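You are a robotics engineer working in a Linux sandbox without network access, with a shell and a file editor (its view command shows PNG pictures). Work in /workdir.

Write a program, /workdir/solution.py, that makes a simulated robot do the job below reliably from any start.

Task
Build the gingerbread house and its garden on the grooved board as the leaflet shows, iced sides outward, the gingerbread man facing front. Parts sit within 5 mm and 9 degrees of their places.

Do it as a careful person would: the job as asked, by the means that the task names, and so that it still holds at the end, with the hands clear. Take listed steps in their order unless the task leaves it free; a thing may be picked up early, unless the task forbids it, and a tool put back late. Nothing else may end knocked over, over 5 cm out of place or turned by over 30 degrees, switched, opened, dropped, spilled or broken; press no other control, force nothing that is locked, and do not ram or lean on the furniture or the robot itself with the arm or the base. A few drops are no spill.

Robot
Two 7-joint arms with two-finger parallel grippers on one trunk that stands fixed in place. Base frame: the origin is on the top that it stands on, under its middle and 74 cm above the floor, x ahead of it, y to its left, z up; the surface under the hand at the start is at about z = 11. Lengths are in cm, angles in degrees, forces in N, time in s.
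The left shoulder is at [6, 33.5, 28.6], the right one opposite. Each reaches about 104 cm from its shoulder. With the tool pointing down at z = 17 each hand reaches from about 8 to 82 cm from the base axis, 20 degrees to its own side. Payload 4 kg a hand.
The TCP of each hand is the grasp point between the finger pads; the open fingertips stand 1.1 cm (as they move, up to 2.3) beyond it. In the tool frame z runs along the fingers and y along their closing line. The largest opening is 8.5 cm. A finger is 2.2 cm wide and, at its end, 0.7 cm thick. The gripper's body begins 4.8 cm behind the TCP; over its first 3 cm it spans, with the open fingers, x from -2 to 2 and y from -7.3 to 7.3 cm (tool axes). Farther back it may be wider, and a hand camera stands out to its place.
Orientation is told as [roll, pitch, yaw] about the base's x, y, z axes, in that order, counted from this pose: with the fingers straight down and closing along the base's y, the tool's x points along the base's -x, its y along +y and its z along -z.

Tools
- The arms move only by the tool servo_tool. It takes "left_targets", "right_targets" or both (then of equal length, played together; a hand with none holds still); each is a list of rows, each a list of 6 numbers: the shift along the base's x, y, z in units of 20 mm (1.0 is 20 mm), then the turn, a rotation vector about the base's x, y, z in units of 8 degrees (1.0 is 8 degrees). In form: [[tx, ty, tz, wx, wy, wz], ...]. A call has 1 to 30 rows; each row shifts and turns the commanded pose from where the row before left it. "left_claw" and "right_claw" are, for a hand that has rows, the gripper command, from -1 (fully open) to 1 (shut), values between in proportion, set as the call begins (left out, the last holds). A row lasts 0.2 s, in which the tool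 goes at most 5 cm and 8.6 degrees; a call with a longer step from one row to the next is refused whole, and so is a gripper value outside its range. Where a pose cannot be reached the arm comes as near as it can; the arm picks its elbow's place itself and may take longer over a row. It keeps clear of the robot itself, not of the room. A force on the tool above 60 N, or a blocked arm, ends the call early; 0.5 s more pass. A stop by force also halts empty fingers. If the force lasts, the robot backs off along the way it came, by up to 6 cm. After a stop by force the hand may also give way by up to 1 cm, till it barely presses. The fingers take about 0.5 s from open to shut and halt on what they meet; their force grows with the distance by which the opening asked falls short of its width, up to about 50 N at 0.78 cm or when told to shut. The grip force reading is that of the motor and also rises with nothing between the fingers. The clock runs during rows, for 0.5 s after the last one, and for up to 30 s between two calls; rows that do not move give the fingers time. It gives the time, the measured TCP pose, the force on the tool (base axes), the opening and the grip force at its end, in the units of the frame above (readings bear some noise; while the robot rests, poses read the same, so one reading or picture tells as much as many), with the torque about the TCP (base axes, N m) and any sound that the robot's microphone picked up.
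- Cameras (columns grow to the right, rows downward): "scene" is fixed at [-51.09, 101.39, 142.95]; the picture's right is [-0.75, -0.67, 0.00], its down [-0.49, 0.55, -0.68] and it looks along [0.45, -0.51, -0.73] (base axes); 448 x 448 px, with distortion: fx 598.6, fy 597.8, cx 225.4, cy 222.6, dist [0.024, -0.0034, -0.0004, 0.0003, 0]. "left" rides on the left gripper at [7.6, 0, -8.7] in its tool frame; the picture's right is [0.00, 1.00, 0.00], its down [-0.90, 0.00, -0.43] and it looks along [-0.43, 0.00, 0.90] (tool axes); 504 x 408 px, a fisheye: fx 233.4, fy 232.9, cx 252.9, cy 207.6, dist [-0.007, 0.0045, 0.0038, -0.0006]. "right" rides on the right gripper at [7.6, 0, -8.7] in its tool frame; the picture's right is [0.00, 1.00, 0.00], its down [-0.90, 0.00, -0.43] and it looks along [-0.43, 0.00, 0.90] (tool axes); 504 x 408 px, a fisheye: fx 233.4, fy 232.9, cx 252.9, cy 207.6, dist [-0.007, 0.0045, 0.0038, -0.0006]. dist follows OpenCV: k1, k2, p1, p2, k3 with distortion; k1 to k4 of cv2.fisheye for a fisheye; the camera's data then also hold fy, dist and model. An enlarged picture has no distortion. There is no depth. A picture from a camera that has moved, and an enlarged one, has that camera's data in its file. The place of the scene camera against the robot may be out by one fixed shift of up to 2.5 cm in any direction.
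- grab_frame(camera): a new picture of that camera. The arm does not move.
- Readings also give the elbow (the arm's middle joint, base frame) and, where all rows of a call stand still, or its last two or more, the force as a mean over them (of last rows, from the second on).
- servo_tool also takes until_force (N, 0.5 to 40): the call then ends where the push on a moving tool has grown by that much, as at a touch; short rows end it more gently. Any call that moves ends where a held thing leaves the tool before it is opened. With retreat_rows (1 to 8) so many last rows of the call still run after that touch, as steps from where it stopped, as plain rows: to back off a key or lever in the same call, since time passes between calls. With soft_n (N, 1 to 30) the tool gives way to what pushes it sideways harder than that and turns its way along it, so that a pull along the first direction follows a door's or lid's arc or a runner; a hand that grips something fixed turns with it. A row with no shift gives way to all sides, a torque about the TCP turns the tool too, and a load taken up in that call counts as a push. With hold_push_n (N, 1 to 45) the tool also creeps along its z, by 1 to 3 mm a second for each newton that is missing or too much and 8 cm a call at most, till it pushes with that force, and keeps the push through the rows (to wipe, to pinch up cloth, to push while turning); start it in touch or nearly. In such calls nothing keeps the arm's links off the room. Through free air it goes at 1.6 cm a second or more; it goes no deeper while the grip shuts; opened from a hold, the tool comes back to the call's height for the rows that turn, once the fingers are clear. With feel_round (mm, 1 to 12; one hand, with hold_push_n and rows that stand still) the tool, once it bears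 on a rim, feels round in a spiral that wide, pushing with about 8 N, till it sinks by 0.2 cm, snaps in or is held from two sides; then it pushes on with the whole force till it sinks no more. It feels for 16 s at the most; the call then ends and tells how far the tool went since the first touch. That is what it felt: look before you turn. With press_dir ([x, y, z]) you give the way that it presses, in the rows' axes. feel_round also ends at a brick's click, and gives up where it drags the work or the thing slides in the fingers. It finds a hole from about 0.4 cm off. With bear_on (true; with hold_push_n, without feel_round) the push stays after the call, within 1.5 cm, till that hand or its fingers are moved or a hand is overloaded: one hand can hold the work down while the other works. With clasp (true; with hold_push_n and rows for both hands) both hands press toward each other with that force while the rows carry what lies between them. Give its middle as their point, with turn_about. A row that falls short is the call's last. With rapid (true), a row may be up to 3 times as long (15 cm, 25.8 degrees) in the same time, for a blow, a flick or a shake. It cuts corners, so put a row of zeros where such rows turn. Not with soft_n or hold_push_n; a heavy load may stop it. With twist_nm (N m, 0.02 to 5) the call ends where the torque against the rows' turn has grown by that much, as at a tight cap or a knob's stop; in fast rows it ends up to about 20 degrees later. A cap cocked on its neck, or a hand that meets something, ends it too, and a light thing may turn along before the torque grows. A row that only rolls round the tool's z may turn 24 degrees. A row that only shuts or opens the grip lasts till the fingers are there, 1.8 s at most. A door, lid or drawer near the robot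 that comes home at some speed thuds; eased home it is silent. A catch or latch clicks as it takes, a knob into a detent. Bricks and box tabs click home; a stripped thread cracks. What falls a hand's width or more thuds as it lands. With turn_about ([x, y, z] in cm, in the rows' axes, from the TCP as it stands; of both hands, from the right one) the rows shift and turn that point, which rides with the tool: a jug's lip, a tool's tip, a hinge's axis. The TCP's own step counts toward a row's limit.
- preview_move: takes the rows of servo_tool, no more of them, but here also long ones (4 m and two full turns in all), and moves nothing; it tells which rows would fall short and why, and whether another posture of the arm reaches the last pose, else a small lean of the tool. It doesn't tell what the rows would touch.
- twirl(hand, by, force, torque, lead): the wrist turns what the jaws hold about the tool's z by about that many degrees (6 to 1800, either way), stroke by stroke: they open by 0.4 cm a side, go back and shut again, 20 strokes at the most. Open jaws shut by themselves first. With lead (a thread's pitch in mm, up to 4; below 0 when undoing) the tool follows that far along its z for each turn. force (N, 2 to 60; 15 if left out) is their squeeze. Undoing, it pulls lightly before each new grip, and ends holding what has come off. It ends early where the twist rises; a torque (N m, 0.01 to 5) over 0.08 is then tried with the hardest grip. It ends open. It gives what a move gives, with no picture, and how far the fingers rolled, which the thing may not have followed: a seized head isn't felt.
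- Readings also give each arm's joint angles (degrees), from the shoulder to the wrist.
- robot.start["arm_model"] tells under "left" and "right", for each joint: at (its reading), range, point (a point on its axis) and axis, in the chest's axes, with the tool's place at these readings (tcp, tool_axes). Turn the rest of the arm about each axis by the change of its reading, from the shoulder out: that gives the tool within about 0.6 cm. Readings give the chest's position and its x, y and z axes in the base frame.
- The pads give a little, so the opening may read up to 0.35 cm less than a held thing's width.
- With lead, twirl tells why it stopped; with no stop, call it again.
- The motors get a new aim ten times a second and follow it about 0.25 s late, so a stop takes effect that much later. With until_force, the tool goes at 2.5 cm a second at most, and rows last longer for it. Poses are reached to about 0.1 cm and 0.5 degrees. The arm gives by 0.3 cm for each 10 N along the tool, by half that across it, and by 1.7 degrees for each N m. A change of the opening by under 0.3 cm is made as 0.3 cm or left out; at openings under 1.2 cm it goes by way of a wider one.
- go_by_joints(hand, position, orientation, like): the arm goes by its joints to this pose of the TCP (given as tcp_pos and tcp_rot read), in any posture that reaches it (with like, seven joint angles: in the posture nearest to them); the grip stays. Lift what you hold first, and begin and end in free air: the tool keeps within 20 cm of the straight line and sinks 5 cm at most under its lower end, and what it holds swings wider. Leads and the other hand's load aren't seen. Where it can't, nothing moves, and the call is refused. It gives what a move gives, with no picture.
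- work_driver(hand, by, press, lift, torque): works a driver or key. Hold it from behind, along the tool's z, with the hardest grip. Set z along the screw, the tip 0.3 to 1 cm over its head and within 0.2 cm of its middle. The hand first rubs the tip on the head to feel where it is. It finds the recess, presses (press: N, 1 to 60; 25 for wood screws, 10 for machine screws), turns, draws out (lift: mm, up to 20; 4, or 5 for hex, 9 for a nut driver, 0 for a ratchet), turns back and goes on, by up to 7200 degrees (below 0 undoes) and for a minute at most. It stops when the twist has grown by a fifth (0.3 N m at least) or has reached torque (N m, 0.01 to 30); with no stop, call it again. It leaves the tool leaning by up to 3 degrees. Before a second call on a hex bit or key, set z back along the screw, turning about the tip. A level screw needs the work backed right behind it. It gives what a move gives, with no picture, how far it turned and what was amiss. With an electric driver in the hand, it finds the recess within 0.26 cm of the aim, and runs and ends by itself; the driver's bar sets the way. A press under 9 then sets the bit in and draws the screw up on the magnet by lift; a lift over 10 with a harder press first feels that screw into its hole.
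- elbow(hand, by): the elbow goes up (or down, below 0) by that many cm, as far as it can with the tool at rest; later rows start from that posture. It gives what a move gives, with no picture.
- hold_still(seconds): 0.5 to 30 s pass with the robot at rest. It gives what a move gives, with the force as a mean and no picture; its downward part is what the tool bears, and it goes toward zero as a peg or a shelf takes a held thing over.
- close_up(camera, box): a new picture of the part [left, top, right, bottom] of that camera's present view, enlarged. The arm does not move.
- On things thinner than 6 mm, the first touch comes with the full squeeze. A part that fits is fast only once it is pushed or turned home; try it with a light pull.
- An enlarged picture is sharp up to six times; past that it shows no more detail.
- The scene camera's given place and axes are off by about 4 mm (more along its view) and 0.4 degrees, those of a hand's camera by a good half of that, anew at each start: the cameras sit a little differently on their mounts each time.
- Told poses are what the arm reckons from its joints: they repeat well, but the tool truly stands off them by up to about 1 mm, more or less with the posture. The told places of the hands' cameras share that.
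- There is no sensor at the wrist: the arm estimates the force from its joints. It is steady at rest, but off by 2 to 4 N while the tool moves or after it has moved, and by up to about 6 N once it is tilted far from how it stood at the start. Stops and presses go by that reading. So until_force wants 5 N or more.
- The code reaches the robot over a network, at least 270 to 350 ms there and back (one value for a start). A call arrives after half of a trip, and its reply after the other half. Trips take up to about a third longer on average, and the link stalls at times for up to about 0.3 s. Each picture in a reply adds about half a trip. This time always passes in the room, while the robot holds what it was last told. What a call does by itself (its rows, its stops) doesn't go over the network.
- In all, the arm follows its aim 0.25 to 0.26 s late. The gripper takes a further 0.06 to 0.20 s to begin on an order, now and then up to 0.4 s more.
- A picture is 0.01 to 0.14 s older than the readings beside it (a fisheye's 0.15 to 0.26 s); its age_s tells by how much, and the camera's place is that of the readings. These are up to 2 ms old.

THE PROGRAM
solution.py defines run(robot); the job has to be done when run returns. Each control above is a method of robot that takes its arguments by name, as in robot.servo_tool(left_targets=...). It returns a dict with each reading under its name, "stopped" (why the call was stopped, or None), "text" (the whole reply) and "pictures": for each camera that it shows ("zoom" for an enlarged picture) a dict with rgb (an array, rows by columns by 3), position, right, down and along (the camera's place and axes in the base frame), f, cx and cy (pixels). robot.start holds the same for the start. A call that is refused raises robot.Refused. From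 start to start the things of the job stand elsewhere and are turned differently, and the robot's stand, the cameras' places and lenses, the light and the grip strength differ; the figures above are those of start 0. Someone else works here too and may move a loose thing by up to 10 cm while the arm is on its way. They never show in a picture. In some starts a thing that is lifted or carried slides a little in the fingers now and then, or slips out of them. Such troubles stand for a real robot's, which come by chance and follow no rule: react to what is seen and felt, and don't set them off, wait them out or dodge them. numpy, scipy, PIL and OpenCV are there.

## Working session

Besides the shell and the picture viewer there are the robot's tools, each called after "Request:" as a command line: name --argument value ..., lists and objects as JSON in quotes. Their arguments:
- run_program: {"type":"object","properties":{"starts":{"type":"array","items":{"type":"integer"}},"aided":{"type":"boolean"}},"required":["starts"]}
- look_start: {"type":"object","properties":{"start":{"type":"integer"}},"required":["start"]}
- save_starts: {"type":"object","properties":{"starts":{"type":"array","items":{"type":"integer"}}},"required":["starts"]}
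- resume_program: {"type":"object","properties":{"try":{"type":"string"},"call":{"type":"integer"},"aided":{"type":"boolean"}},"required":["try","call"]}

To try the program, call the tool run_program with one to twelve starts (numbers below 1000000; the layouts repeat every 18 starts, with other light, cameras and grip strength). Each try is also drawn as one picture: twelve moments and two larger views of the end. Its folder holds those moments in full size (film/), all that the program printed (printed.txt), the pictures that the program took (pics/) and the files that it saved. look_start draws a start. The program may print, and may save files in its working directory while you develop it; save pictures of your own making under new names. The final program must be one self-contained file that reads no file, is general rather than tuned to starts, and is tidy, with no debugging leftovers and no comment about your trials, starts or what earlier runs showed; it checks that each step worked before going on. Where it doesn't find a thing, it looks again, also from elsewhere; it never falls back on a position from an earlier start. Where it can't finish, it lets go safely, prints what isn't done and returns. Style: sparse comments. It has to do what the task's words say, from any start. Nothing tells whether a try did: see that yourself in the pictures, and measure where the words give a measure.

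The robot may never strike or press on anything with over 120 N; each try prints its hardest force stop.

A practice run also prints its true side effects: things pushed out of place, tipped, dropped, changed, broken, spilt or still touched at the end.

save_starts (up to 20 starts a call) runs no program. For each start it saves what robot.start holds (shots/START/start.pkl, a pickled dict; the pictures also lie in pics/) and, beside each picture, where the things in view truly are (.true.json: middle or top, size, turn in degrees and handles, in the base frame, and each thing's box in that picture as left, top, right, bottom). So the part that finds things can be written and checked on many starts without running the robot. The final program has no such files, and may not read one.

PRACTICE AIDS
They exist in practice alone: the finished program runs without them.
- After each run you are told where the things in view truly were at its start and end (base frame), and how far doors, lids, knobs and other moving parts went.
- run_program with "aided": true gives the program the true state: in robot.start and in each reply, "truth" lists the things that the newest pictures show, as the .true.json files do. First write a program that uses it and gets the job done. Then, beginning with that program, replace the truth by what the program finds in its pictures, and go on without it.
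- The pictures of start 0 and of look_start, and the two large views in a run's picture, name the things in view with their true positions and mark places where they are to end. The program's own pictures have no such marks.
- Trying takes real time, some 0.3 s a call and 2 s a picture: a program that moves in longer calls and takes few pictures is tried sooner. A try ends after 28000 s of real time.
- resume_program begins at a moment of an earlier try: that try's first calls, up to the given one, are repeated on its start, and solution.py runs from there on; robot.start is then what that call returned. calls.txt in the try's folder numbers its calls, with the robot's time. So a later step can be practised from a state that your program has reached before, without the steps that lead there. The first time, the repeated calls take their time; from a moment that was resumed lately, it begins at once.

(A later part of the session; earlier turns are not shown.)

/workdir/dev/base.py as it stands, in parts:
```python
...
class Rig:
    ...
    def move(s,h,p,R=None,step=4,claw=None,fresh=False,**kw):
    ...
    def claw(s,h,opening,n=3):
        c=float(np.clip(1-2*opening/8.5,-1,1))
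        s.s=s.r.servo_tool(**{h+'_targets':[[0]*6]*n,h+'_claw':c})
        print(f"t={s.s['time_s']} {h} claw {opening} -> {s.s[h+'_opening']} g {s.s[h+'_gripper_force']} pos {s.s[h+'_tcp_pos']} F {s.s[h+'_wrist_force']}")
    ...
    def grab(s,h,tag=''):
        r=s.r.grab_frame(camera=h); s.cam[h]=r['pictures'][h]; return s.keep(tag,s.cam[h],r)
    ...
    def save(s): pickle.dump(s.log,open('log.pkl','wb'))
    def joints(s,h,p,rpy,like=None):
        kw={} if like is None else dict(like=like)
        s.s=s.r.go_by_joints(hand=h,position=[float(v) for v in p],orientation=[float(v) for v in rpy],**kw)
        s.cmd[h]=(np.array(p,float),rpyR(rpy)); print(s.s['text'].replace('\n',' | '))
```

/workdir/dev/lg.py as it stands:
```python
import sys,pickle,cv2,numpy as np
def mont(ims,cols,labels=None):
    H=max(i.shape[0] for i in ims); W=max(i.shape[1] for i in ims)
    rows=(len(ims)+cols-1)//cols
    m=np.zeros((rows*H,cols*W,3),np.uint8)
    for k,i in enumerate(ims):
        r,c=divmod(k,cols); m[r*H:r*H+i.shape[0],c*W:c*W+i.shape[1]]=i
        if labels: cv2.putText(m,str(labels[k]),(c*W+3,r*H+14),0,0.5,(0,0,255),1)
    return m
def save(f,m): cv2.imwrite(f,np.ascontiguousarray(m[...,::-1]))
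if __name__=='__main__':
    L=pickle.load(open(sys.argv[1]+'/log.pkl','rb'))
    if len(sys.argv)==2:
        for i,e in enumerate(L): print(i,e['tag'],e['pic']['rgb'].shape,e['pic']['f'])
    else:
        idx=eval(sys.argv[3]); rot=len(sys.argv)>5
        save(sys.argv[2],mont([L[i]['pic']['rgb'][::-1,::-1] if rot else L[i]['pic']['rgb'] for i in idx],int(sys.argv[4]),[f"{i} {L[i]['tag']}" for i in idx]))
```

```bash
cd /workdir; cut -c1-260 runs/005_start11/printed.txt | sed 's/ stop None//; s/ M \[[^]]*\]//' | head -95; python3 dev/lg.py runs/005_start11 | awk '{printf "%s %s %s; ",$1,$2,$3}'
```

```text
time_s: 10.0 | left_tcp_pos: [51.7, 16.8, 25.86] | left_tcp_rot: [-0.1, 0.0, 0.0] | left_wrist_force: [-0.1, 0.0, -0.3] | left_moment: [0.01, -0.01, 0.0] | left_opening: 8.51 | left_gripper_force: 0.1 | left_joint angles: [-5.9, 32.3, -42.6, 80.5, 21.9, 75.6, 
time_s: 14.7 | left_tcp_pos: [34.03, 19.99, 22.03] | left_tcp_rot: [0.0, 0.0, 90.2] | left_wrist_force: [0.8, 0.8, 0.4] | left_moment: [0.05, 0.19, 0.15] | left_opening: 8.51 | left_gripper_force: 0.0 | left_joint angles: [38.4, 6.2, 15.3, 117.6, -2.0, 56.4, 6
t=16.6 left claw 8.5 -> 8.51 g 0.0 pos [34.03, 19.98, 22.04] F [1.0, 0.9, 0.5]
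t=19.4 left claw 4 -> 3.95 g 0.0 pos [34.03, 19.98, 22.04] F [0.8, 0.9, 0.4]
t=21.9 left claw 2 -> 1.96 g 0.1 pos [34.03, 19.98, 22.04] F [0.7, 0.9, 0.6]
t=24.7 left claw 0.7 -> 0.76 g 0.0 pos [34.03, 19.98, 22.04] F [0.9, 1.0, 0.5]
t=28.9 left -> [34 20 22] err [0.02 0.01 0.  ] rot [-0.  -0.1 -0.1] F [-0.4, 0.9, 0.2] open 0.76 g 0.0 J [43.6, 6.2, 20.9, 117.9, -2.6, 56.3, -21.3]
t=32.6 left -> [34 20 22] err [ 0.02 -0.03 -0.01] rot [ 0.2 -0.2 -0.1] F [-2.3, 1.5, 0.5] open 0.76 g 0.1 J [34.8, 6.2, 10.9, 117.7, -1.1, 56.2, 66.8]
t=33.6 left -> [34.03 20.03 22.03] err [ 0.05  0.   -0.03] rot [ 0.1 -0.2  0.1] F [-2.1, 1.4, 0.5] open 0.76 g 0.0 J [34.7, 6.2, 11.0, 117.6, -1.2, 56.2, 66.8]
t=34.7 left -> [34.06 20.06 22.06] err [ 0.   -0.04  0.02] rot [ 0.1 -0.2  0.1] F [-2.2, 1.3, 0.2] open 0.76 g 0.0 J [34.7, 6.1, 11.0, 117.5, -1.2, 56.4, 66.8]
t=35.7 left -> [34.09 20.09 22.09] err [-0.03 -0.07 -0.01] rot [ 0.1 -0.2  0.1] F [-2.0, 1.4, 0.2] open 0.76 g 0.0 J [34.7, 6.1, 11.0, 117.5, -1.2, 56.4, 66.8]
t=36.7 left -> [34.12 20.12 22.12] err [ 0.04 -0.03 -0.04] rot [ 0.1 -0.2  0.1] F [-1.7, 1.1, 0.0] open 0.76 g 0.1 J [34.6, 6.2, 11.1, 117.4, -1.2, 56.4, 67.0]
t=37.7 left -> [34.09 20.09 22.09] err [ 0.07 -0.   -0.02] rot [ 0.1 -0.2  0.1] F [-1.8, 1.1, 0.1] open 0.76 g 0.0 J [34.6, 6.2, 11.1, 117.4, -1.2, 56.4, 67.0]
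t=38.7 left -> [34.06 20.06 22.06] err [ 0.03 -0.02  0.03] rot [ 0.1 -0.2  0.1] F [-1.6, 1.1, 0.2] open 0.76 g 0.0 J [34.7, 6.1, 11.0, 117.5, -1.1, 56.4, 66.7]
t=39.7 left -> [33.96 19.96 21.96] err [0.04 0.01 0.01] rot [ 0.1 -0.2  0.1] F [-1.8, 1.3, 0.3] open 0.76 g 0.0 J [34.8, 6.2, 10.9, 117.7, -1.2, 56.1, 66.6]
t=40.7 left -> [33.96 19.96 21.96] err [0.04 0.01 0.01] rot [ 0.1 -0.2  0.1] F [-1.8, 0.9, 0.3] open 0.76 g 0.1 J [34.8, 6.2, 10.9, 117.7, -1.2, 56.2, 66.6]
t=41.7 left -> [33.96 19.96 21.96] err [0.04 0.01 0.01] rot [ 0.1 -0.2  0.1] F [-1.9, 1.1, 0.4] open 0.76 g 0.0 J [34.8, 6.2, 10.9, 117.7, -1.2, 56.2, 66.6]
t=43.5 left claw 2.2 -> 2.17 g 0.1 pos [34.0, 19.97, 21.97] F [-1.8, 1.1, 0.4]
t=45.4 left -> [28.5 37.5 22. ] err [-0.05  0.11 -0.02] rot [-0.3 -0.1  0. ] F [-1.5, 2.2, 0.2] open 2.17 g 0.1 J [22.8, -6.1, 32.1, 129.2, 3.6, 56.1, 97.2]
t=47.3 left -> [28.5 37.5  7.9] err [-0.01  0.03 -0.07] rot [0.1 0.1 0. ] F [-1.3, 3.6, 0.6] open 2.17 g 0.0 J [8.7, 18.7, 25.2, 144.2, -22.6, 20.4, 126.6]
t=52.8 left -> [28.5 37.5  3.9] err [-0.01  0.03  0.72] rot [ 0.1 -0.5  0.1] F [-1.3, 2.0, 2.3] open 2.17 g 0.2 J [-36.2, 29.6, -32.4, 145.2, 61.3, 17.6, 37.3] stop stopped in row 5 (left hand): the force on the tool changed by as much a
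time_s: 52.8
left_tcp_pos: [28.49, 37.53, 4.62]
left_tcp_rot: [-0.5, -0.1, 90.1]
left_wrist_force: [-1.3, 2.0, 2.3]
left_moment: [-0.19, -0.24, 0.09]
left_opening: 2.17
left_gripper_force: 0.2
left_joint angles: [-36.2, 29.6, -32.4, 145.2, 61.3, 17.6, 37.3]
left_elbow: [22.08, 45.6, 65.28]
right_tcp_pos: [33.96, -0.9, 30.16]
right_tcp_rot: [-0.2, -64.3, 90.2]
right_wrist_force: [2.9, 3.4, 0.9]
right_moment: [-0.37, 0.08, 0.61]
right_opening: 8.51
right_gripper_force: 0.0
right_joint angles: [-4.2, 15.0, -15.1, 130.7, -80.2, 60.1, -39.4]
right_elbow: [16.72, -34.29, 69.31]
left joints allow a turn about the tool's z of: [160.0, -260.0]
chest position: [-0.0, -0.01, 28.56]
chest axes: [[1.0, 0.0, 0.0], [0.0, 1.0, 0.0], [0.0, 0.0, 1.0]]
stopped in row 5 (left hand): the force on the tool changed by as much as was asked; the commanded pose now lies on the row's line, as far along as the tool got
t=54.8 left claw 0.4 -> 0.68 g 15.2 pos [28.48, 37.56, 4.76] F [-2.0, 3.0, 6.5]
t=56.9 left -> [28.5 37.5  6.4] err [ 0.   -0.02 -0.02] rot [-0.3  0.3 -0. ] F [-1.9, 0.6, -1.6] open 0.68 g 15.4 J [-43.8, 27.8, -41.7, 143.6, 51.5, 23.1, 46.3]
t=59.5 left -> [28.5 37.5 24. ] err [-0.01 -0.05  0.01] rot [-0.   0.3 -0.1] F [-0.9, 0.3, -0.9] open 0.68 g 15.4 J [-108.8, 16.7, -111.0, 124.2, 17.7, 62.9, 78.8]
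t=63.4 left -> [34. 10. 30.] err [0.05 0.   0.01] rot [-0.6  0.  -0.2] F [-2.9, 2.5, 1.2] open 0.68 g 15.4 J [-103.3, -12.6, -129.4, 97.8, -10.6, 74.1, -23.7]
t=67.7 left -> [34 10 30] err [0.06 0.03 0.  ] rot [-0.2  0.6 -0.3] F [-1.0, 0.0, -0.6] open 0.68 g 16.0 J [-115.4, -10.9, -144.5, 97.5, -7.0, 74.2, 62.6]
t=71.1 left -> [28.5 37.5 24. ] err [ 0.01  0.02 -0.04] rot [-0.3  0.5 -0.1] F [-2.8, 1.3, 0.9] open 0.68 g 15.6 J [-131.1, 7.8, -122.0, 124.0, 7.3, 61.0, 95.3]
t=73.5 left -> [28.5 37.5  5.9] err [ 0.05  0.05 -0.02] rot [-0.1  0.7 -0.1] F [-3.0, 2.7, 1.8] open 0.68 g 15.5 J [-166.0, -26.8, -139.7, 143.3, -46.9, 23.2, 157.9]
t=75.5 left -> [28.5 37.5  3.9] err [0.04 0.1  0.83] rot [-0.1  0.6 -0.1] F [-3.4, 2.1, 2.6] open 0.68 g 15.9 J [-171.2, -28.2, -145.8, 144.2, -51.3, 19.7, 162.1] stop stopped in row 6 (left hand): the force on the tool changed by as muc
time_s: 75.5
left_tcp_pos: [28.54, 37.6, 4.73]
left_tcp_rot: [0.6, 0.1, 89.9]
left_wrist_force: [-3.4, 2.1, 2.6]
left_moment: [-0.17, -0.43, 0.19]
left_opening: 0.68
left_gripper_force: 15.9
left_joint angles: [-171.2, -28.2, -145.8, 144.2, -51.3, 19.7, 162.1]
left_elbow: [25.71, 28.22, 65.49]
right_tcp_pos: [33.95, -0.91, 30.16]
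right_tcp_rot: [-0.2, -64.3, 90.2]
right_wrist_force: [3.1, 3.6, 0.7]
right_moment: [-0.35, 0.1, 0.64]
right_opening: 8.51
right_gripper_force: 0.0
right_joint angles: [-4.2, 15.0, -15.1, 130.7, -80.2, 60.1, -39.4]
right_elbow: [16.6, -34.31, 69.3]
left joints allow a turn about the tool's z of: [20.0, -360.0]
chest position: [-0.0, -0.01, 28.56]
chest axes: [[1.0, 0.0, 0.0], [0.0, 1.0, 0.0], [0.0, 0.0, 1.0]]
stopped in row 6 (left hand): the force on the tool changed by as much as was asked; the commanded pose now lies on the row's line, as far along as the tool got
t=77.2 left claw 2.2 -> 2.24 g 0.0 pos [28.53, 37.6, 4.74] F [-3.4, 2.1, 2.6]
t=79.3 left -> [28.5 37.5 22. ] err [ 0.   -0.15  0.03] rot [-0.1 -0.1  0. ] F [0.0, 0.9, 0.5] open 2.24 g 0.2 J [-125.0, 5.6, -114.7, 126.5, 6.0, 56.5, 97.0]
t=80.7 left claw 2.2 -> 2.24 g 0.1 pos [28.52, 37.35, 22.02] F [0.2, 0.8, 0.6]
t=82.3 left -> [33.5 28.9 22. ] err [-0.03 -0.14 -0.03] rot [ 0.1 -0.  -0.1] F [-1.1, 1.7, 0.7] open 2.24 g 0.1 J [-117.6, -6.9, -117.1, 120.4, -7.2, 56.7, 94.4]
t=83.9 left -> [33.5 28.9 10.8] err [-0.01 -0.06 -0.04] rot [0.1 0.1 0. ] F [-0.6, 0.5, 0.1] open 2.24 g 0.1 J [-135.9, -23.2, -128.9, 132.1, -30.6, 36.9, 119.9]
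t=86.3 left -> [33.5 28.9  6.8] err [-0.01 -0.11  0.  ] rot [0. 0. 0.] F [-1.6, -0.8, 1.4] open 2.24 g 0.0 J [-143.4, -28.6, -137.0, 135.0, -41.3, 29.7, 130.0]
t=88.4 left claw 0.4 -> 0.47 g 46.0 pos [33.49, 28.79, 6.82] F [-1.8, -0.8, 1.5]
t=90.9 left -> [33.5 28.9  9.3] err [ 0.03 -0.11  0.03] rot [-0.  -0.1  0. ] F [-1.1, 1.1, 0.3] open 0.44 g 45.9 J [-139.2, -24.9, -132.5, 133.3, -33.8, 33.9, 123.0]
t=93.2 left -> [33.5 28.9 24. ] err [-0.02 -0.04  0.11] rot [-0.1 -0.2  0. ] F [-0.9, 0.1, 1.7] open 0.44 g 45.5 J [-113.7, -3.8, -115.1, 117.8, -4.1, 60.5, 90.6]
t=97.0 left -> [34. 10. 30.] err [-0.04 -0.07  0.01] rot [ 0.1 -0.  -0.1] F [-1.6, -0.6, 0.6] open 0.44 g 45.4 J [-92.1, -17.6, -112.7, 97.1, -16.5, 76.5, -17.5]
t=101.3 left -> [34 10 30] err [-0.04 -0.1   0.02] rot [-0.  -0.1 -0.2] F [-1.5, -0.1, 2.0] open 0.44 g 45.7 J [-103.5, -12.7, -130.3, 97.5, -10.0, 74.4, 65.4]
t=104.1 left -> [33.5 28.9 24. ] err [-0.03 -0.09  0.07] rot [-0.1 -0.1  0.1] F [-2.7, -0.7, 1.7] open 0.44 g 45.8 J [-115.9, -3.6, -117.5, 117.9, -3.8, 60.4, 90.1]
t=106.3 left -> [33.5 28.9  8.8] err [-0.02 -0.06  0.05] rot [-0.  -0.1  0. ] F [-1.0, 2.7, 0.1] open 0.44 g 45.4 J [-140.9, -25.2, -134.6, 133.8, -34.2, 32.6, 123.2]
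t=108.5 left -> [33.5 28.9  6.8] err [-0.06 -0.09  0.02] rot [-0.  -0.1  0. ] F [-1.7, 1.9, 1.9] open 0.44 g 45.8 J [-144.8, -28.0, -139.0, 135.2, -39.8, 28.7, 128.4]
t=110.1 left claw 2.2 -> 2.2 g 0.1 pos [33.44, 28.8, 6.82] F [-1.6, 1.7, 1.0]
t=112.2 left -> [33.5 28.9 22. ] err [-0.04 -0.07 -0.04] rot [-0.1 -0.2  0.1] F [-1.3, -0.7, 1.2] open 2.2 g 0.1 J [-117.6, -6.6, -116.9, 120.7, -7.2, 56.4, 94.4]
t=113.6 left claw 2.2 -> 2.2 g 0.1 pos [33.45, 28.78, 21.96] F [-1.1, -0.4, 1.3]
t=115.1 left -> [33.5 38.1 22. ] err [-0.08 -0.04  0.  ] rot [-0.1 -0.1  0.1] F [-1.5, 1.4, 2.2] open 2.2 g 0.0 J [-133.8, -7.8, -113.1, 120.3, -8.6, 56.9, 115.2]
t=116.8 left -> [33.5 38.1 10.8] err [-0.07  0.   -0.06] rot [ 0.1 -0.   0. ] F [-0.3, 1.5, 2.1] open 2.2 g 0.0 J [-153.7, -24.0, -127.0, 131.9, -32.0, 37.5, 140.5]
t=119.2 left -> [33.5 38.1  6.8] err [-0.03 -0.09 -0.04] rot [0. 0. 0.] F [-2.1, 1.1, 1.3] open 2.2 g 0.0 J [-161.2, -29.4, -135.3, 134.9, -42.9, 30.4, 150.6]
t=121.2 left claw 0.4 -> 0.44 g 47.6 pos [33.45, 38.03, 6.77] F [-2.0, 1.1, 1.3]
t=123.7 left -> [33.5 38.1  9.3] err [-0.04 -0.09  0.01] rot [-0.  -0.1  0. ] F [-2.1, 0.5, 0.2] open 0.4 g 46.6 J [-156.0, -26.0, -129.4, 133.2, -36.3, 35.0, 144.5]
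t=126.0 left -> [33.5 38.1 24. ] err [-0.02 -0.06  0.09] rot [ 0.  -0.3  0.1] F [-1.5, -0.1, 0.8] open 0.4 g 46.7 J [-130.3, -4.6, -112.1, 117.7, -5.0, 60.4, 110.6]
t=129.8 left -> [34. 10. 30.] err [-0.08 -0.12  0.05] rot [ 0.1 -0.3 -0.2] F [-0.7, 1.2, 0.7] open 0.4 g 46.4 J [-87.5, -21.0, -104.1, 97.3, -20.6, 78.0, -12.9]
0 g (408,; 1 grip8.5 (504,; 2 own8.5 (408,; 3 grip4 (504,; 4 own4 (408,; 5 grip2 (504,; 6 own2 (408,; 7 grip0.7 (504,; 8 own0.7 (408,; 9 gripside (504,; 10 fence held; 11 fence up; 12 fence face; 13 fence edge; 14 lower held; 15 lower up; 16 lower face; 17 lower edge; 18 upper held; 19 upper up; 20 upper face; 21 upper edge; 22 door held; 23 door up; 24 door face; 25 door edge; 26 door face2; 27 wall held; 28 wall up; 29 wall face; 30 wall edge; 31 wall face2; 
```

```bash
cd /workdir; grep '^t=' runs/005_start11/printed.txt | cut -c1-230 | sed 's/ stop None//; s/ J \[[^]]*\]//' | sed -n '50,78p'; python3 dev/lg.py runs/005_start11 dev/a.png "[12,13,16,17,20,21,24,25,26,29,30,31]" 4 r; python3 dev/lg.py runs/005_start11 dev/b.png "[1,3,5,7,9,8,10,14,18,22,23,28]" 4 r
```

```text
t=126.0 left -> [33.5 38.1 24. ] err [-0.02 -0.06  0.09] rot [ 0.  -0.3  0.1] F [-1.5, -0.1, 0.8] M [0.11, -0.14, -0.03] open 0.4 g 46.7
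t=129.8 left -> [34. 10. 30.] err [-0.08 -0.12  0.05] rot [ 0.1 -0.3 -0.2] F [-0.7, 1.2, 0.7] M [-0.07, -0.03, 0.02] open 0.4 g 46.4
t=134.1 left -> [34 10 30] err [-0.09 -0.03 -0.03] rot [ 0.1 -0.3 -0. ] F [-1.6, 0.5, -0.1] M [0.01, -0.13, 0.09] open 0.4 g 46.6
t=137.6 left -> [33.5 38.1 24. ] err [-0.1  -0.05 -0.04] rot [ 0.  -0.1  0.1] F [-1.3, -0.2, 0.3] M [0.13, -0.21, 0.05] open 0.4 g 46.5
t=139.6 left -> [33.5 38.1  8.8] err [-0.09 -0.02  0.03] rot [ 0.1 -0.1  0.1] F [-1.7, -0.6, 1.5] M [0.23, -0.25, 0.02] open 0.4 g 46.7
t=141.8 left -> [33.5 38.1  6.8] err [-0.13 -0.04 -0.05] rot [ 0.1 -0.2  0.1] F [-1.5, 0.1, 0.6] M [0.15, -0.23, 0.09] open 0.4 g 46.6
t=143.6 left claw 2.2 -> 2.2 g 0.1 pos [33.39, 38.06, 6.76] F [-1.5, 0.1, 0.9]
t=145.7 left -> [33.5 38.1 22. ] err [-0.1   0.03  0.02] rot [ 0.  -0.4  0.1] F [-0.7, 1.2, 0.5] M [-0.01, -0.1, 0.08] open 2.2 g 0.1
t=147.1 left claw 2.2 -> 2.2 g 0.1 pos [33.42, 38.12, 21.99] F [0.0, 1.7, 0.2]
t=149.5 left -> [38.5 26.7 22. ] err [-0.04  0.   -0.01] rot [ 0.1 -0.2  0.1] F [-2.0, 0.4, 0.4] M [0.02, -0.19, 0.05] open 2.2 g 0.0
t=152.1 left -> [38.5 26.7  8.9] err [-0.09 -0.07 -0.01] rot [ 0.1 -0.2  0.1] F [-1.4, 1.7, 0.6] M [-0.19, -0.15, 0.05] open 2.2 g 0.1
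t=154.5 left -> [38.5 26.7  4.9] err [-0.05 -0.07  0.01] rot [ 0.1 -0.2  0.1] F [-2.6, 0.9, -0.2] M [-0.07, -0.4, 0.02] open 2.2 g 0.1
t=156.5 left claw 0.4 -> 0.4 g 45.0 pos [38.45, 26.65, 4.87] F [-2.2, 1.2, -0.7]
t=159.0 left -> [38.5 26.7  7.4] err [-0.05 -0.07  0.02] rot [ 0.1 -0.3  0.1] F [-2.2, 1.2, -1.0] M [-0.1, -0.25, -0.09] open 0.4 g 44.5
t=162.2 left -> [38.5 26.7 24. ] err [-0.04 -0.07  0.01] rot [ 0.1 -0.3  0.1] F [-1.5, 0.9, 0.6] M [0.05, -0.09, 0.05] open 0.4 g 45.0
t=166.1 left -> [34. 10. 30.] err [-0.13 -0.01  0.01] rot [ 0.4  0.1 -0. ] F [-2.3, 1.9, -0.6] M [-0.21, -0.26, 0.16] open 0.4 g 44.8
t=170.4 left -> [34 10 30] err [-0.05 -0.01 -0.05] rot [-0.  -0.1 -0.2] F [-0.6, -0.2, 1.1] M [0.14, -0.14, 0.03] open 0.4 g 44.1
t=174.7 left -> [34 10 30] err [-0.07  0.02 -0.05] rot [-0.2 -0.   0.1] F [-0.9, 0.7, -0.1] M [-0.07, -0.07, 0.02] open 0.4 g 45.3
t=179.0 left -> [34 10 30] err [-0.05  0.    0.01] rot [-0.1  0.   0. ] F [-0.6, 0.2, 2.0] M [0.14, -0.06, 0.03] open 0.4 g 45.2
t=181.9 left -> [38.5 26.7 24. ] err [-0.13 -0.01  0.02] rot [-0.  -0.1 -0.2] F [-2.0, 0.6, 0.7] M [-0.04, -0.11, 0.04] open 0.4 g 45.0
t=184.0 left -> [38.5 26.7  6.9] err [-0.13  0.01  0.  ] rot [ 0.   0.  -0.1] F [0.1, 0.6, -0.5] M [0.05, 0.06, -0.01] open 0.4 g 45.2
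t=186.2 left -> [38.5 26.7  4.9] err [-0.1   0.02 -0.02] rot [-0.1  0.  -0.1] F [-1.6, -0.5, 0.2] M [0.16, -0.09, 0.1] open 0.4 g 45.0
t=187.8 left claw 2.2 -> 2.2 g 0.0 pos [38.4, 26.71, 4.9] F [-1.6, -0.6, 0.8]
t=189.8 left -> [38.5 26.7 22. ] err [-0.15  0.07  0.  ] rot [-0.1 -0.1 -0.1] F [-1.0, 1.0, -0.2] M [-0.07, -0.09, 0.0] open 2.2 g 0.0
t=191.2 left claw 2.2 -> 2.2 g 0.1 pos [38.37, 26.75, 21.97] F [-0.8, 1.1, -0.2]
t=192.6 left -> [38.5 38.5 22. ] err [-0.11 -0.02  0.04] rot [-0.3  0.  -0.2] F [0.2, 1.7, 0.2] M [-0.09, 0.03, 0.09] open 2.2 g 0.2
t=194.2 left -> [38.5 38.5 11.2] err [-0.12  0.04 -0.05] rot [ 0.   0.1 -0.1] F [-0.5, 2.0, 1.3] M [-0.2, -0.1, 0.12] open 2.2 g 0.1
t=196.7 left -> [38.5 38.5  7.2] err [-0.14 -0.06 -0.01] rot [-0.1  0.  -0.2] F [-0.7, 2.0, 1.4] M [-0.31, -0.15, 0.01] open 2.2 g 0.0
t=198.5 left claw 0.4 -> 0.68 g 10.6 pos [38.44, 38.49, 7.18] F [-0.4, 2.6, 0.7]
```

View /workdir/dev/a.png

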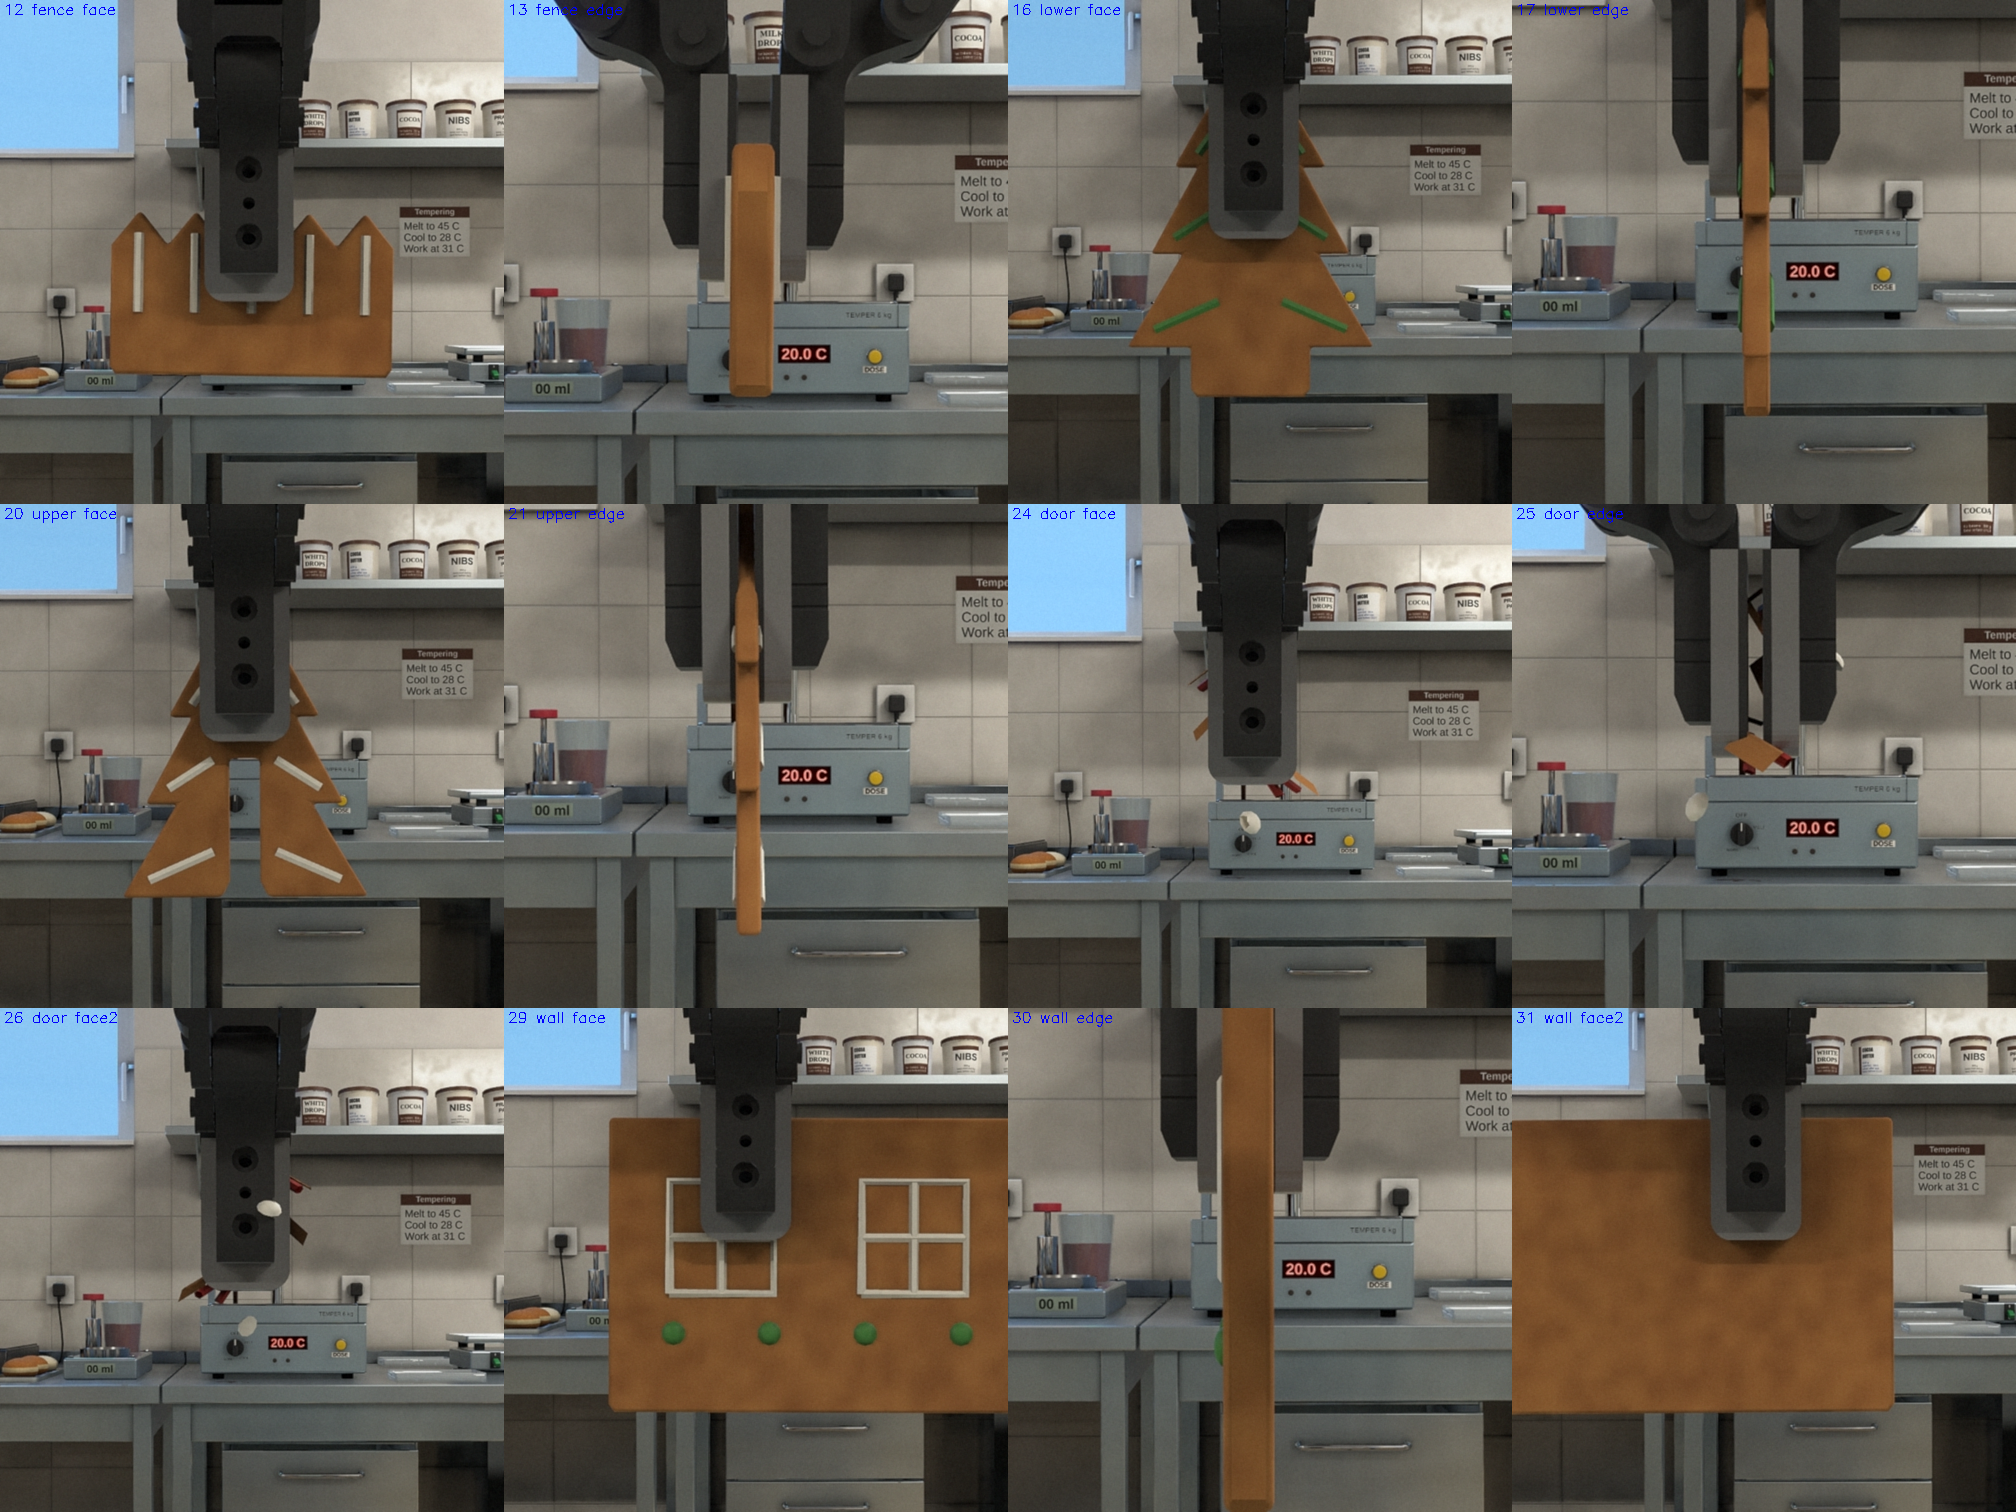

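View /workdir/dev/b.png

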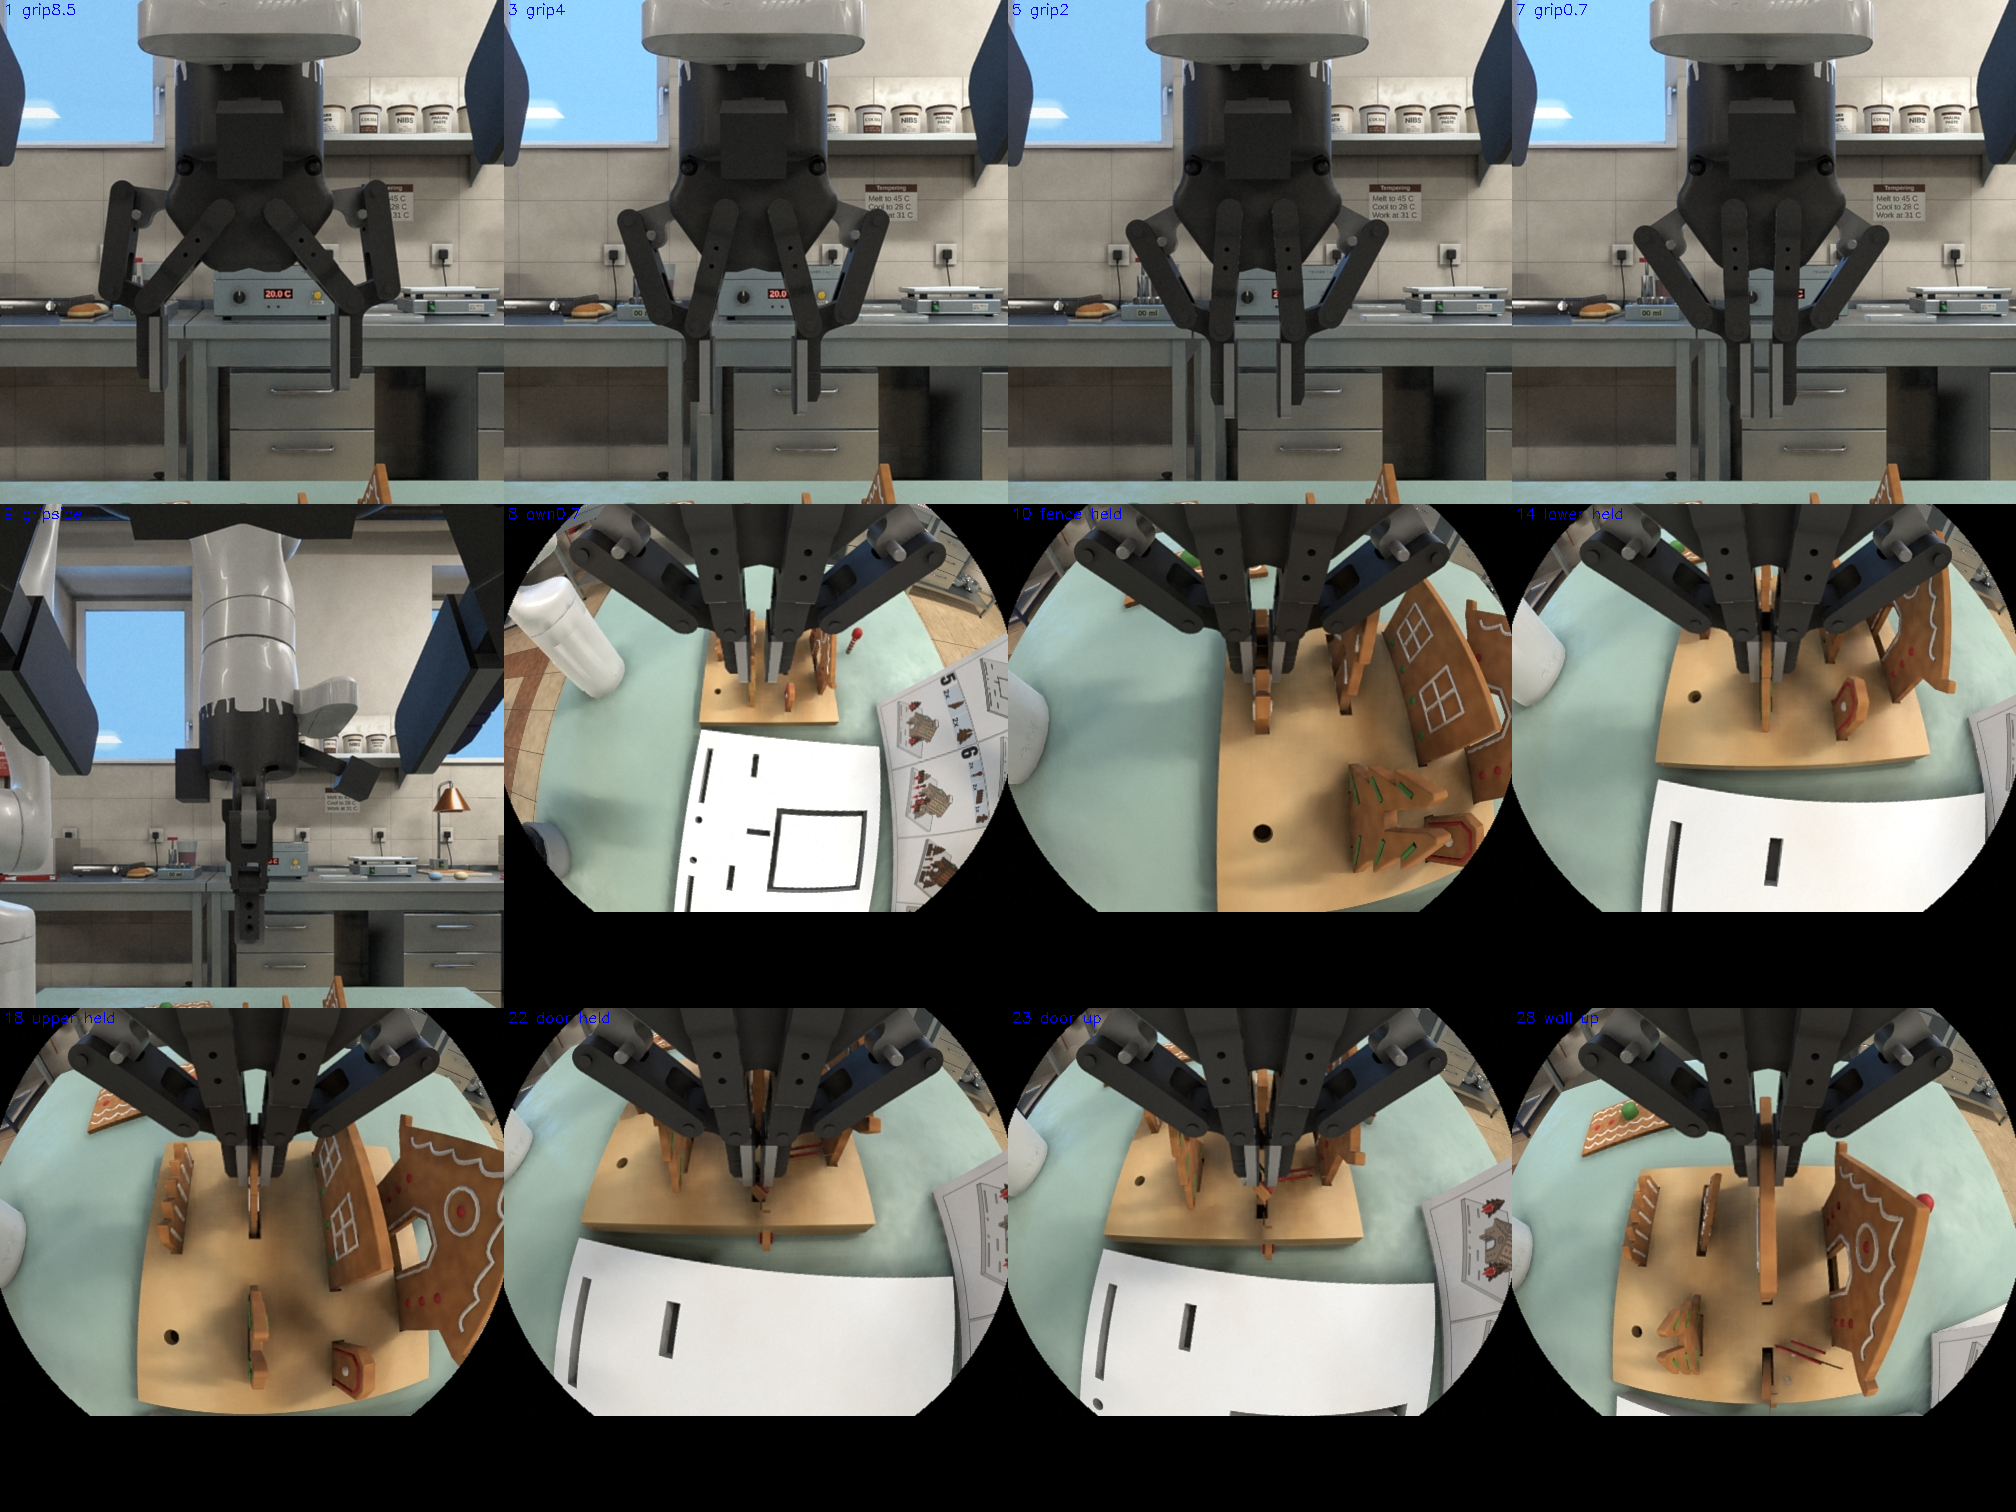

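```bash
cd /workdir; python3 - <<'E'
import pickle
L=pickle.load(open('runs/005_start11/log.pkl','rb'))
for i in (10,14,15,18,19,22,23,27,28):
    print(i,L[i]['tag'],[(t['name'],t['centre'],t['size'],t['tilt']) for t in L[i]['truth'] if t['centre'][1]>20 and ('tree' in t['name'] or 'door' in t['name'].split() or 'fence' in t['name'])])
print([t for t in L[-1]['truth']])
E
cat > dev/x3.py <<'E'
def run(robot):
    g=Rig(robot); t0=time.time()
    try:
        L,Rr='left','right'
        g.joints(L,[36,30,22],(0,0,90))
        for o in (0.8,0.7,0.65,0.6,0.55,0.5,0.45,0.3):
            g.claw(L,2.2,2); g.claw(L,o,3)
        for name,x,y,z in (('lower',33.5,28.9,6.8),('door',38.5,26.7,4.9),('upper',33.5,38.1,7.3),('wall',38.5,38.5,7.2)):
            print(name,time.time()-t0)
            g.claw(L,2.2)
            g.move(L,[x,y,22],(0,0,90)); g.move(L,[x,y,z+4],step=3); g.move(L,[x,y,z],step=1)
            for o in (0.8,0.72,0.68,0.64,0.6,0.56,0.5,0.45,0.7,0.6):
                g.claw(L,o,3)
                if o in (0.72,0.64,0.56,0.45):
                    g.move(L,[x,y,z+.8]); g.grab(L,f'{name}{o}'); print([(t['name'],t['centre'],t['size']) for t in g.log[-1]['truth'] if abs(t['centre'][0]-x)<1 and abs(t['centre'][1]-y)<2.5]); g.move(L,[x,y,z])
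                g.claw(L,2.2,2)
            g.move(L,[x,y,22],step=3)
        print(time.time()-t0)
    finally: g.save()
E
cat dev/base.py dev/x3.py > solution.py
```

```text
10 fence held [('biscuit door', [38.5, 26.7, 3.1], [2.8, 0.7, 5.3], 0), ('lower tree half', [33.5, 28.9, 4.3], [6.2, 0.7, 7.8], 0), ('upper tree half', [33.5, 38.1, 4.4], [6.2, 0.7, 8.0], 0), ('biscuit fence', [28.5, 37.5, 2.5], [7.2, 0.7, 4.2], 0)]
14 lower held [('biscuit door', [38.5, 26.7, 3.1], [2.8, 0.7, 5.3], 0), ('lower tree half', [33.5, 28.9, 4.3], [6.2, 0.7, 7.8], 0), ('upper tree half', [33.5, 38.1, 4.4], [6.2, 0.7, 8.0], 1), ('biscuit fence', [28.5, 37.5, 2.5], [7.2, 0.7, 4.2], 0)]
15 lower up [('biscuit door', [38.5, 26.7, 3.1], [2.8, 0.7, 5.3], 0), ('lower tree half', [33.5, 28.9, 6.8], [6.2, 0.7, 7.8], 0), ('upper tree half', [33.5, 38.1, 4.4], [6.2, 0.7, 8.0], 1), ('biscuit fence', [28.5, 37.5, 2.5], [7.2, 0.7, 4.2], 0)]
18 upper held [('biscuit door', [38.5, 26.7, 3.1], [2.8, 0.7, 5.3], 0), ('lower tree half', [33.5, 28.9, 4.3], [6.2, 0.7, 7.8], 1), ('upper tree half', [33.4, 38.1, 4.4], [6.2, 0.7, 8.0], 0), ('biscuit fence', [28.5, 37.5, 2.5], [7.2, 0.7, 4.2], 0)]
19 upper up [('biscuit door', [38.5, 26.7, 3.1], [2.8, 0.7, 5.3], 0), ('lower tree half', [33.5, 28.9, 4.3], [6.2, 0.7, 7.8], 1), ('upper tree half', [33.4, 38.1, 6.9], [6.2, 0.7, 8.0], 0), ('biscuit fence', [28.5, 37.5, 2.5], [7.2, 0.7, 4.2], 0)]
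22 door held [('biscuit door', [-860.2, 444.7, -6071.3], [2.8, 0.7, 5.3], 0), ('lower tree half', [33.5, 28.9, 4.3], [6.2, 0.7, 7.8], 1), ('upper tree half', [34.5, 38.1, 4.2], [6.2, 0.7, 8.0], 18), ('biscuit fence', [28.5, 37.5, 2.5], [7.2, 0.7, 4.2], 0)]
23 door up [('biscuit door', [-860.2, 444.7, -6071.3], [2.8, 0.7, 5.3], 0), ('lower tree half', [33.5, 28.9, 4.3], [6.2, 0.7, 7.8], 1), ('upper tree half', [34.5, 38.1, 4.2], [6.2, 0.7, 8.0], 18), ('biscuit fence', [28.5, 37.5, 2.5], [7.2, 0.7, 4.2], 0)]
27 wall held [('biscuit door', [-860.2, 444.7, -6071.3], [2.8, 0.7, 5.3], 0), ('lower tree half', [33.5, 28.9, 4.3], [6.2, 0.7, 7.8], 1), ('upper tree half', [34.5, 38.1, 4.2], [6.2, 0.7, 8.0], 18), ('biscuit fence', [28.5, 37.5, 2.5], [7.2, 0.7, 4.2], 0)]
28 wall up [('biscuit door', [-860.2, 444.7, -6071.3], [2.8, 0.7, 5.3], 0), ('lower tree half', [33.5, 28.9, 4.3], [6.2, 0.7, 7.8], 1), ('upper tree half', [34.5, 38.1, 4.2], [6.2, 0.7, 8.0], 18), ('biscuit fence', [28.5, 37.5, 2.5], [7.2, 0.7, 4.2], 0)]
[{'name': 'grooved board', 'centre': [37.4, 6.7, 0.9], 'size': [29.0, 25.0, 1.8], 'yaw': -97.0, 'tilt': 0, 'foot_top_z': [0.0, 1.8]}, {'name': 'doorway gable', 'centre': [43.5, 33.5, 6.7], 'size': [15.6, 0.7, 12.5], 'yaw': -90.0, 'tilt': 0, 'foot_top_z': [0.4, 12.9]}, {'name': 'plain gable', 'centre': [43.5, -21.5, 6.7], 'size': [15.6, 0.7, 12.5], 'yaw': -90.0, 'tilt': 0, 'foot_top_z': [0.4, 12.9]}, {'name': 'biscuit door', 'centre': [-860.2, 444.7, -6071.3], 'size': [2.8, 0.7, 5.3], 'yaw': -90.0, 'tilt': 0, 'foot_top_z': [-6074.0, -6068.7]}, {'name': 'gingerbread man', 'centre': [38.5, -15.3, 3.9], 'size': [4.6, 0.7, 7.0], 'yaw': -90.0, 'tilt': 0, 'foot_top_z': [0.4, 7.4]}, {'name': 'window wall', 'centre': [32.1, 10.0, 26.9], 'size': [10.5, 0.7, 7.4], 'yaw': -180.0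, 'tilt': 0, 'foot_top_z': [23.1, 30.6]}, {'name': 'lower tree half', 'centre': [33.5, 28.9, 4.3], 'size': [6.2, 0.7, 7.8], 'yaw': -90.0, 'tilt': 1, 'foot_top_z': [0.4, 8.2]}, {'name': 'upper tree half', 'centre': [34.5, 38.1, 4.2], 'size': [6.2, 0.7, 8.0], 'yaw': -90.0, 'tilt': 18, 'foot_top_z': [0.3, 8.1]}, {'name': 'biscuit fence', 'centre': [28.5, 37.5, 2.5], 'size': [7.2, 0.7, 4.2], 'yaw': -90.0, 'tilt': 0, 'foot_top_z': [0.4, 4.6]}, {'name': 'candy post', 'centre': [50.4, 37.4, 3.2], 'size': [1.7, 1.7, 6.3], 'yaw': 50.0, 'tilt': 0, 'foot_top_z': [0.0, 6.3]}, {'name': 'window wall', 'centre': [38.5, -24.7, 4.1], 'size': [10.5, 0.7, 7.4], 'yaw': -90.0, 'tilt': 0, 'foot_top_z': [0.4, 7.8]}, {'name': 'lower tree half', 'centre': [33.5, -16.9, 4.3], 'size': [6.2, 0.7, 7.8], 'yaw': -90.0, 'tilt': 0, 'foot_top_z': [0.4, 8.2]}, {'name': 'upper tree half', 'centre': [33.5, -26.1, 4.4], 'size': [6.2, 0.7, 8.0], 'yaw': -90.0, 'tilt': 0, 'foot_top_z': [0.4, 8.4]}, {'name': 'biscuit fence', 'centre': [28.5, -25.5, 2.5], 'size': [7.2, 0.7, 4.2], 'yaw': -90.0, 'tilt': 0, 'foot_top_z': [0.4, 4.6]}, {'name': 'roof panel', 'centre': [21.0, 53.2, 1.3], 'size': [8.7, 15.0, 2.6], 'yaw': 104.0, 'tilt': 0, 'foot_top_z': [0.0, 2.6]}, {'name': 'roof panel', 'centre': [21.8, -45.3, 1.3], 'size': [8.7, 15.0, 2.6], 'yaw': 118.0, 'tilt': 0, 'foot_top_z': [0.0, 2.6]}]
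```

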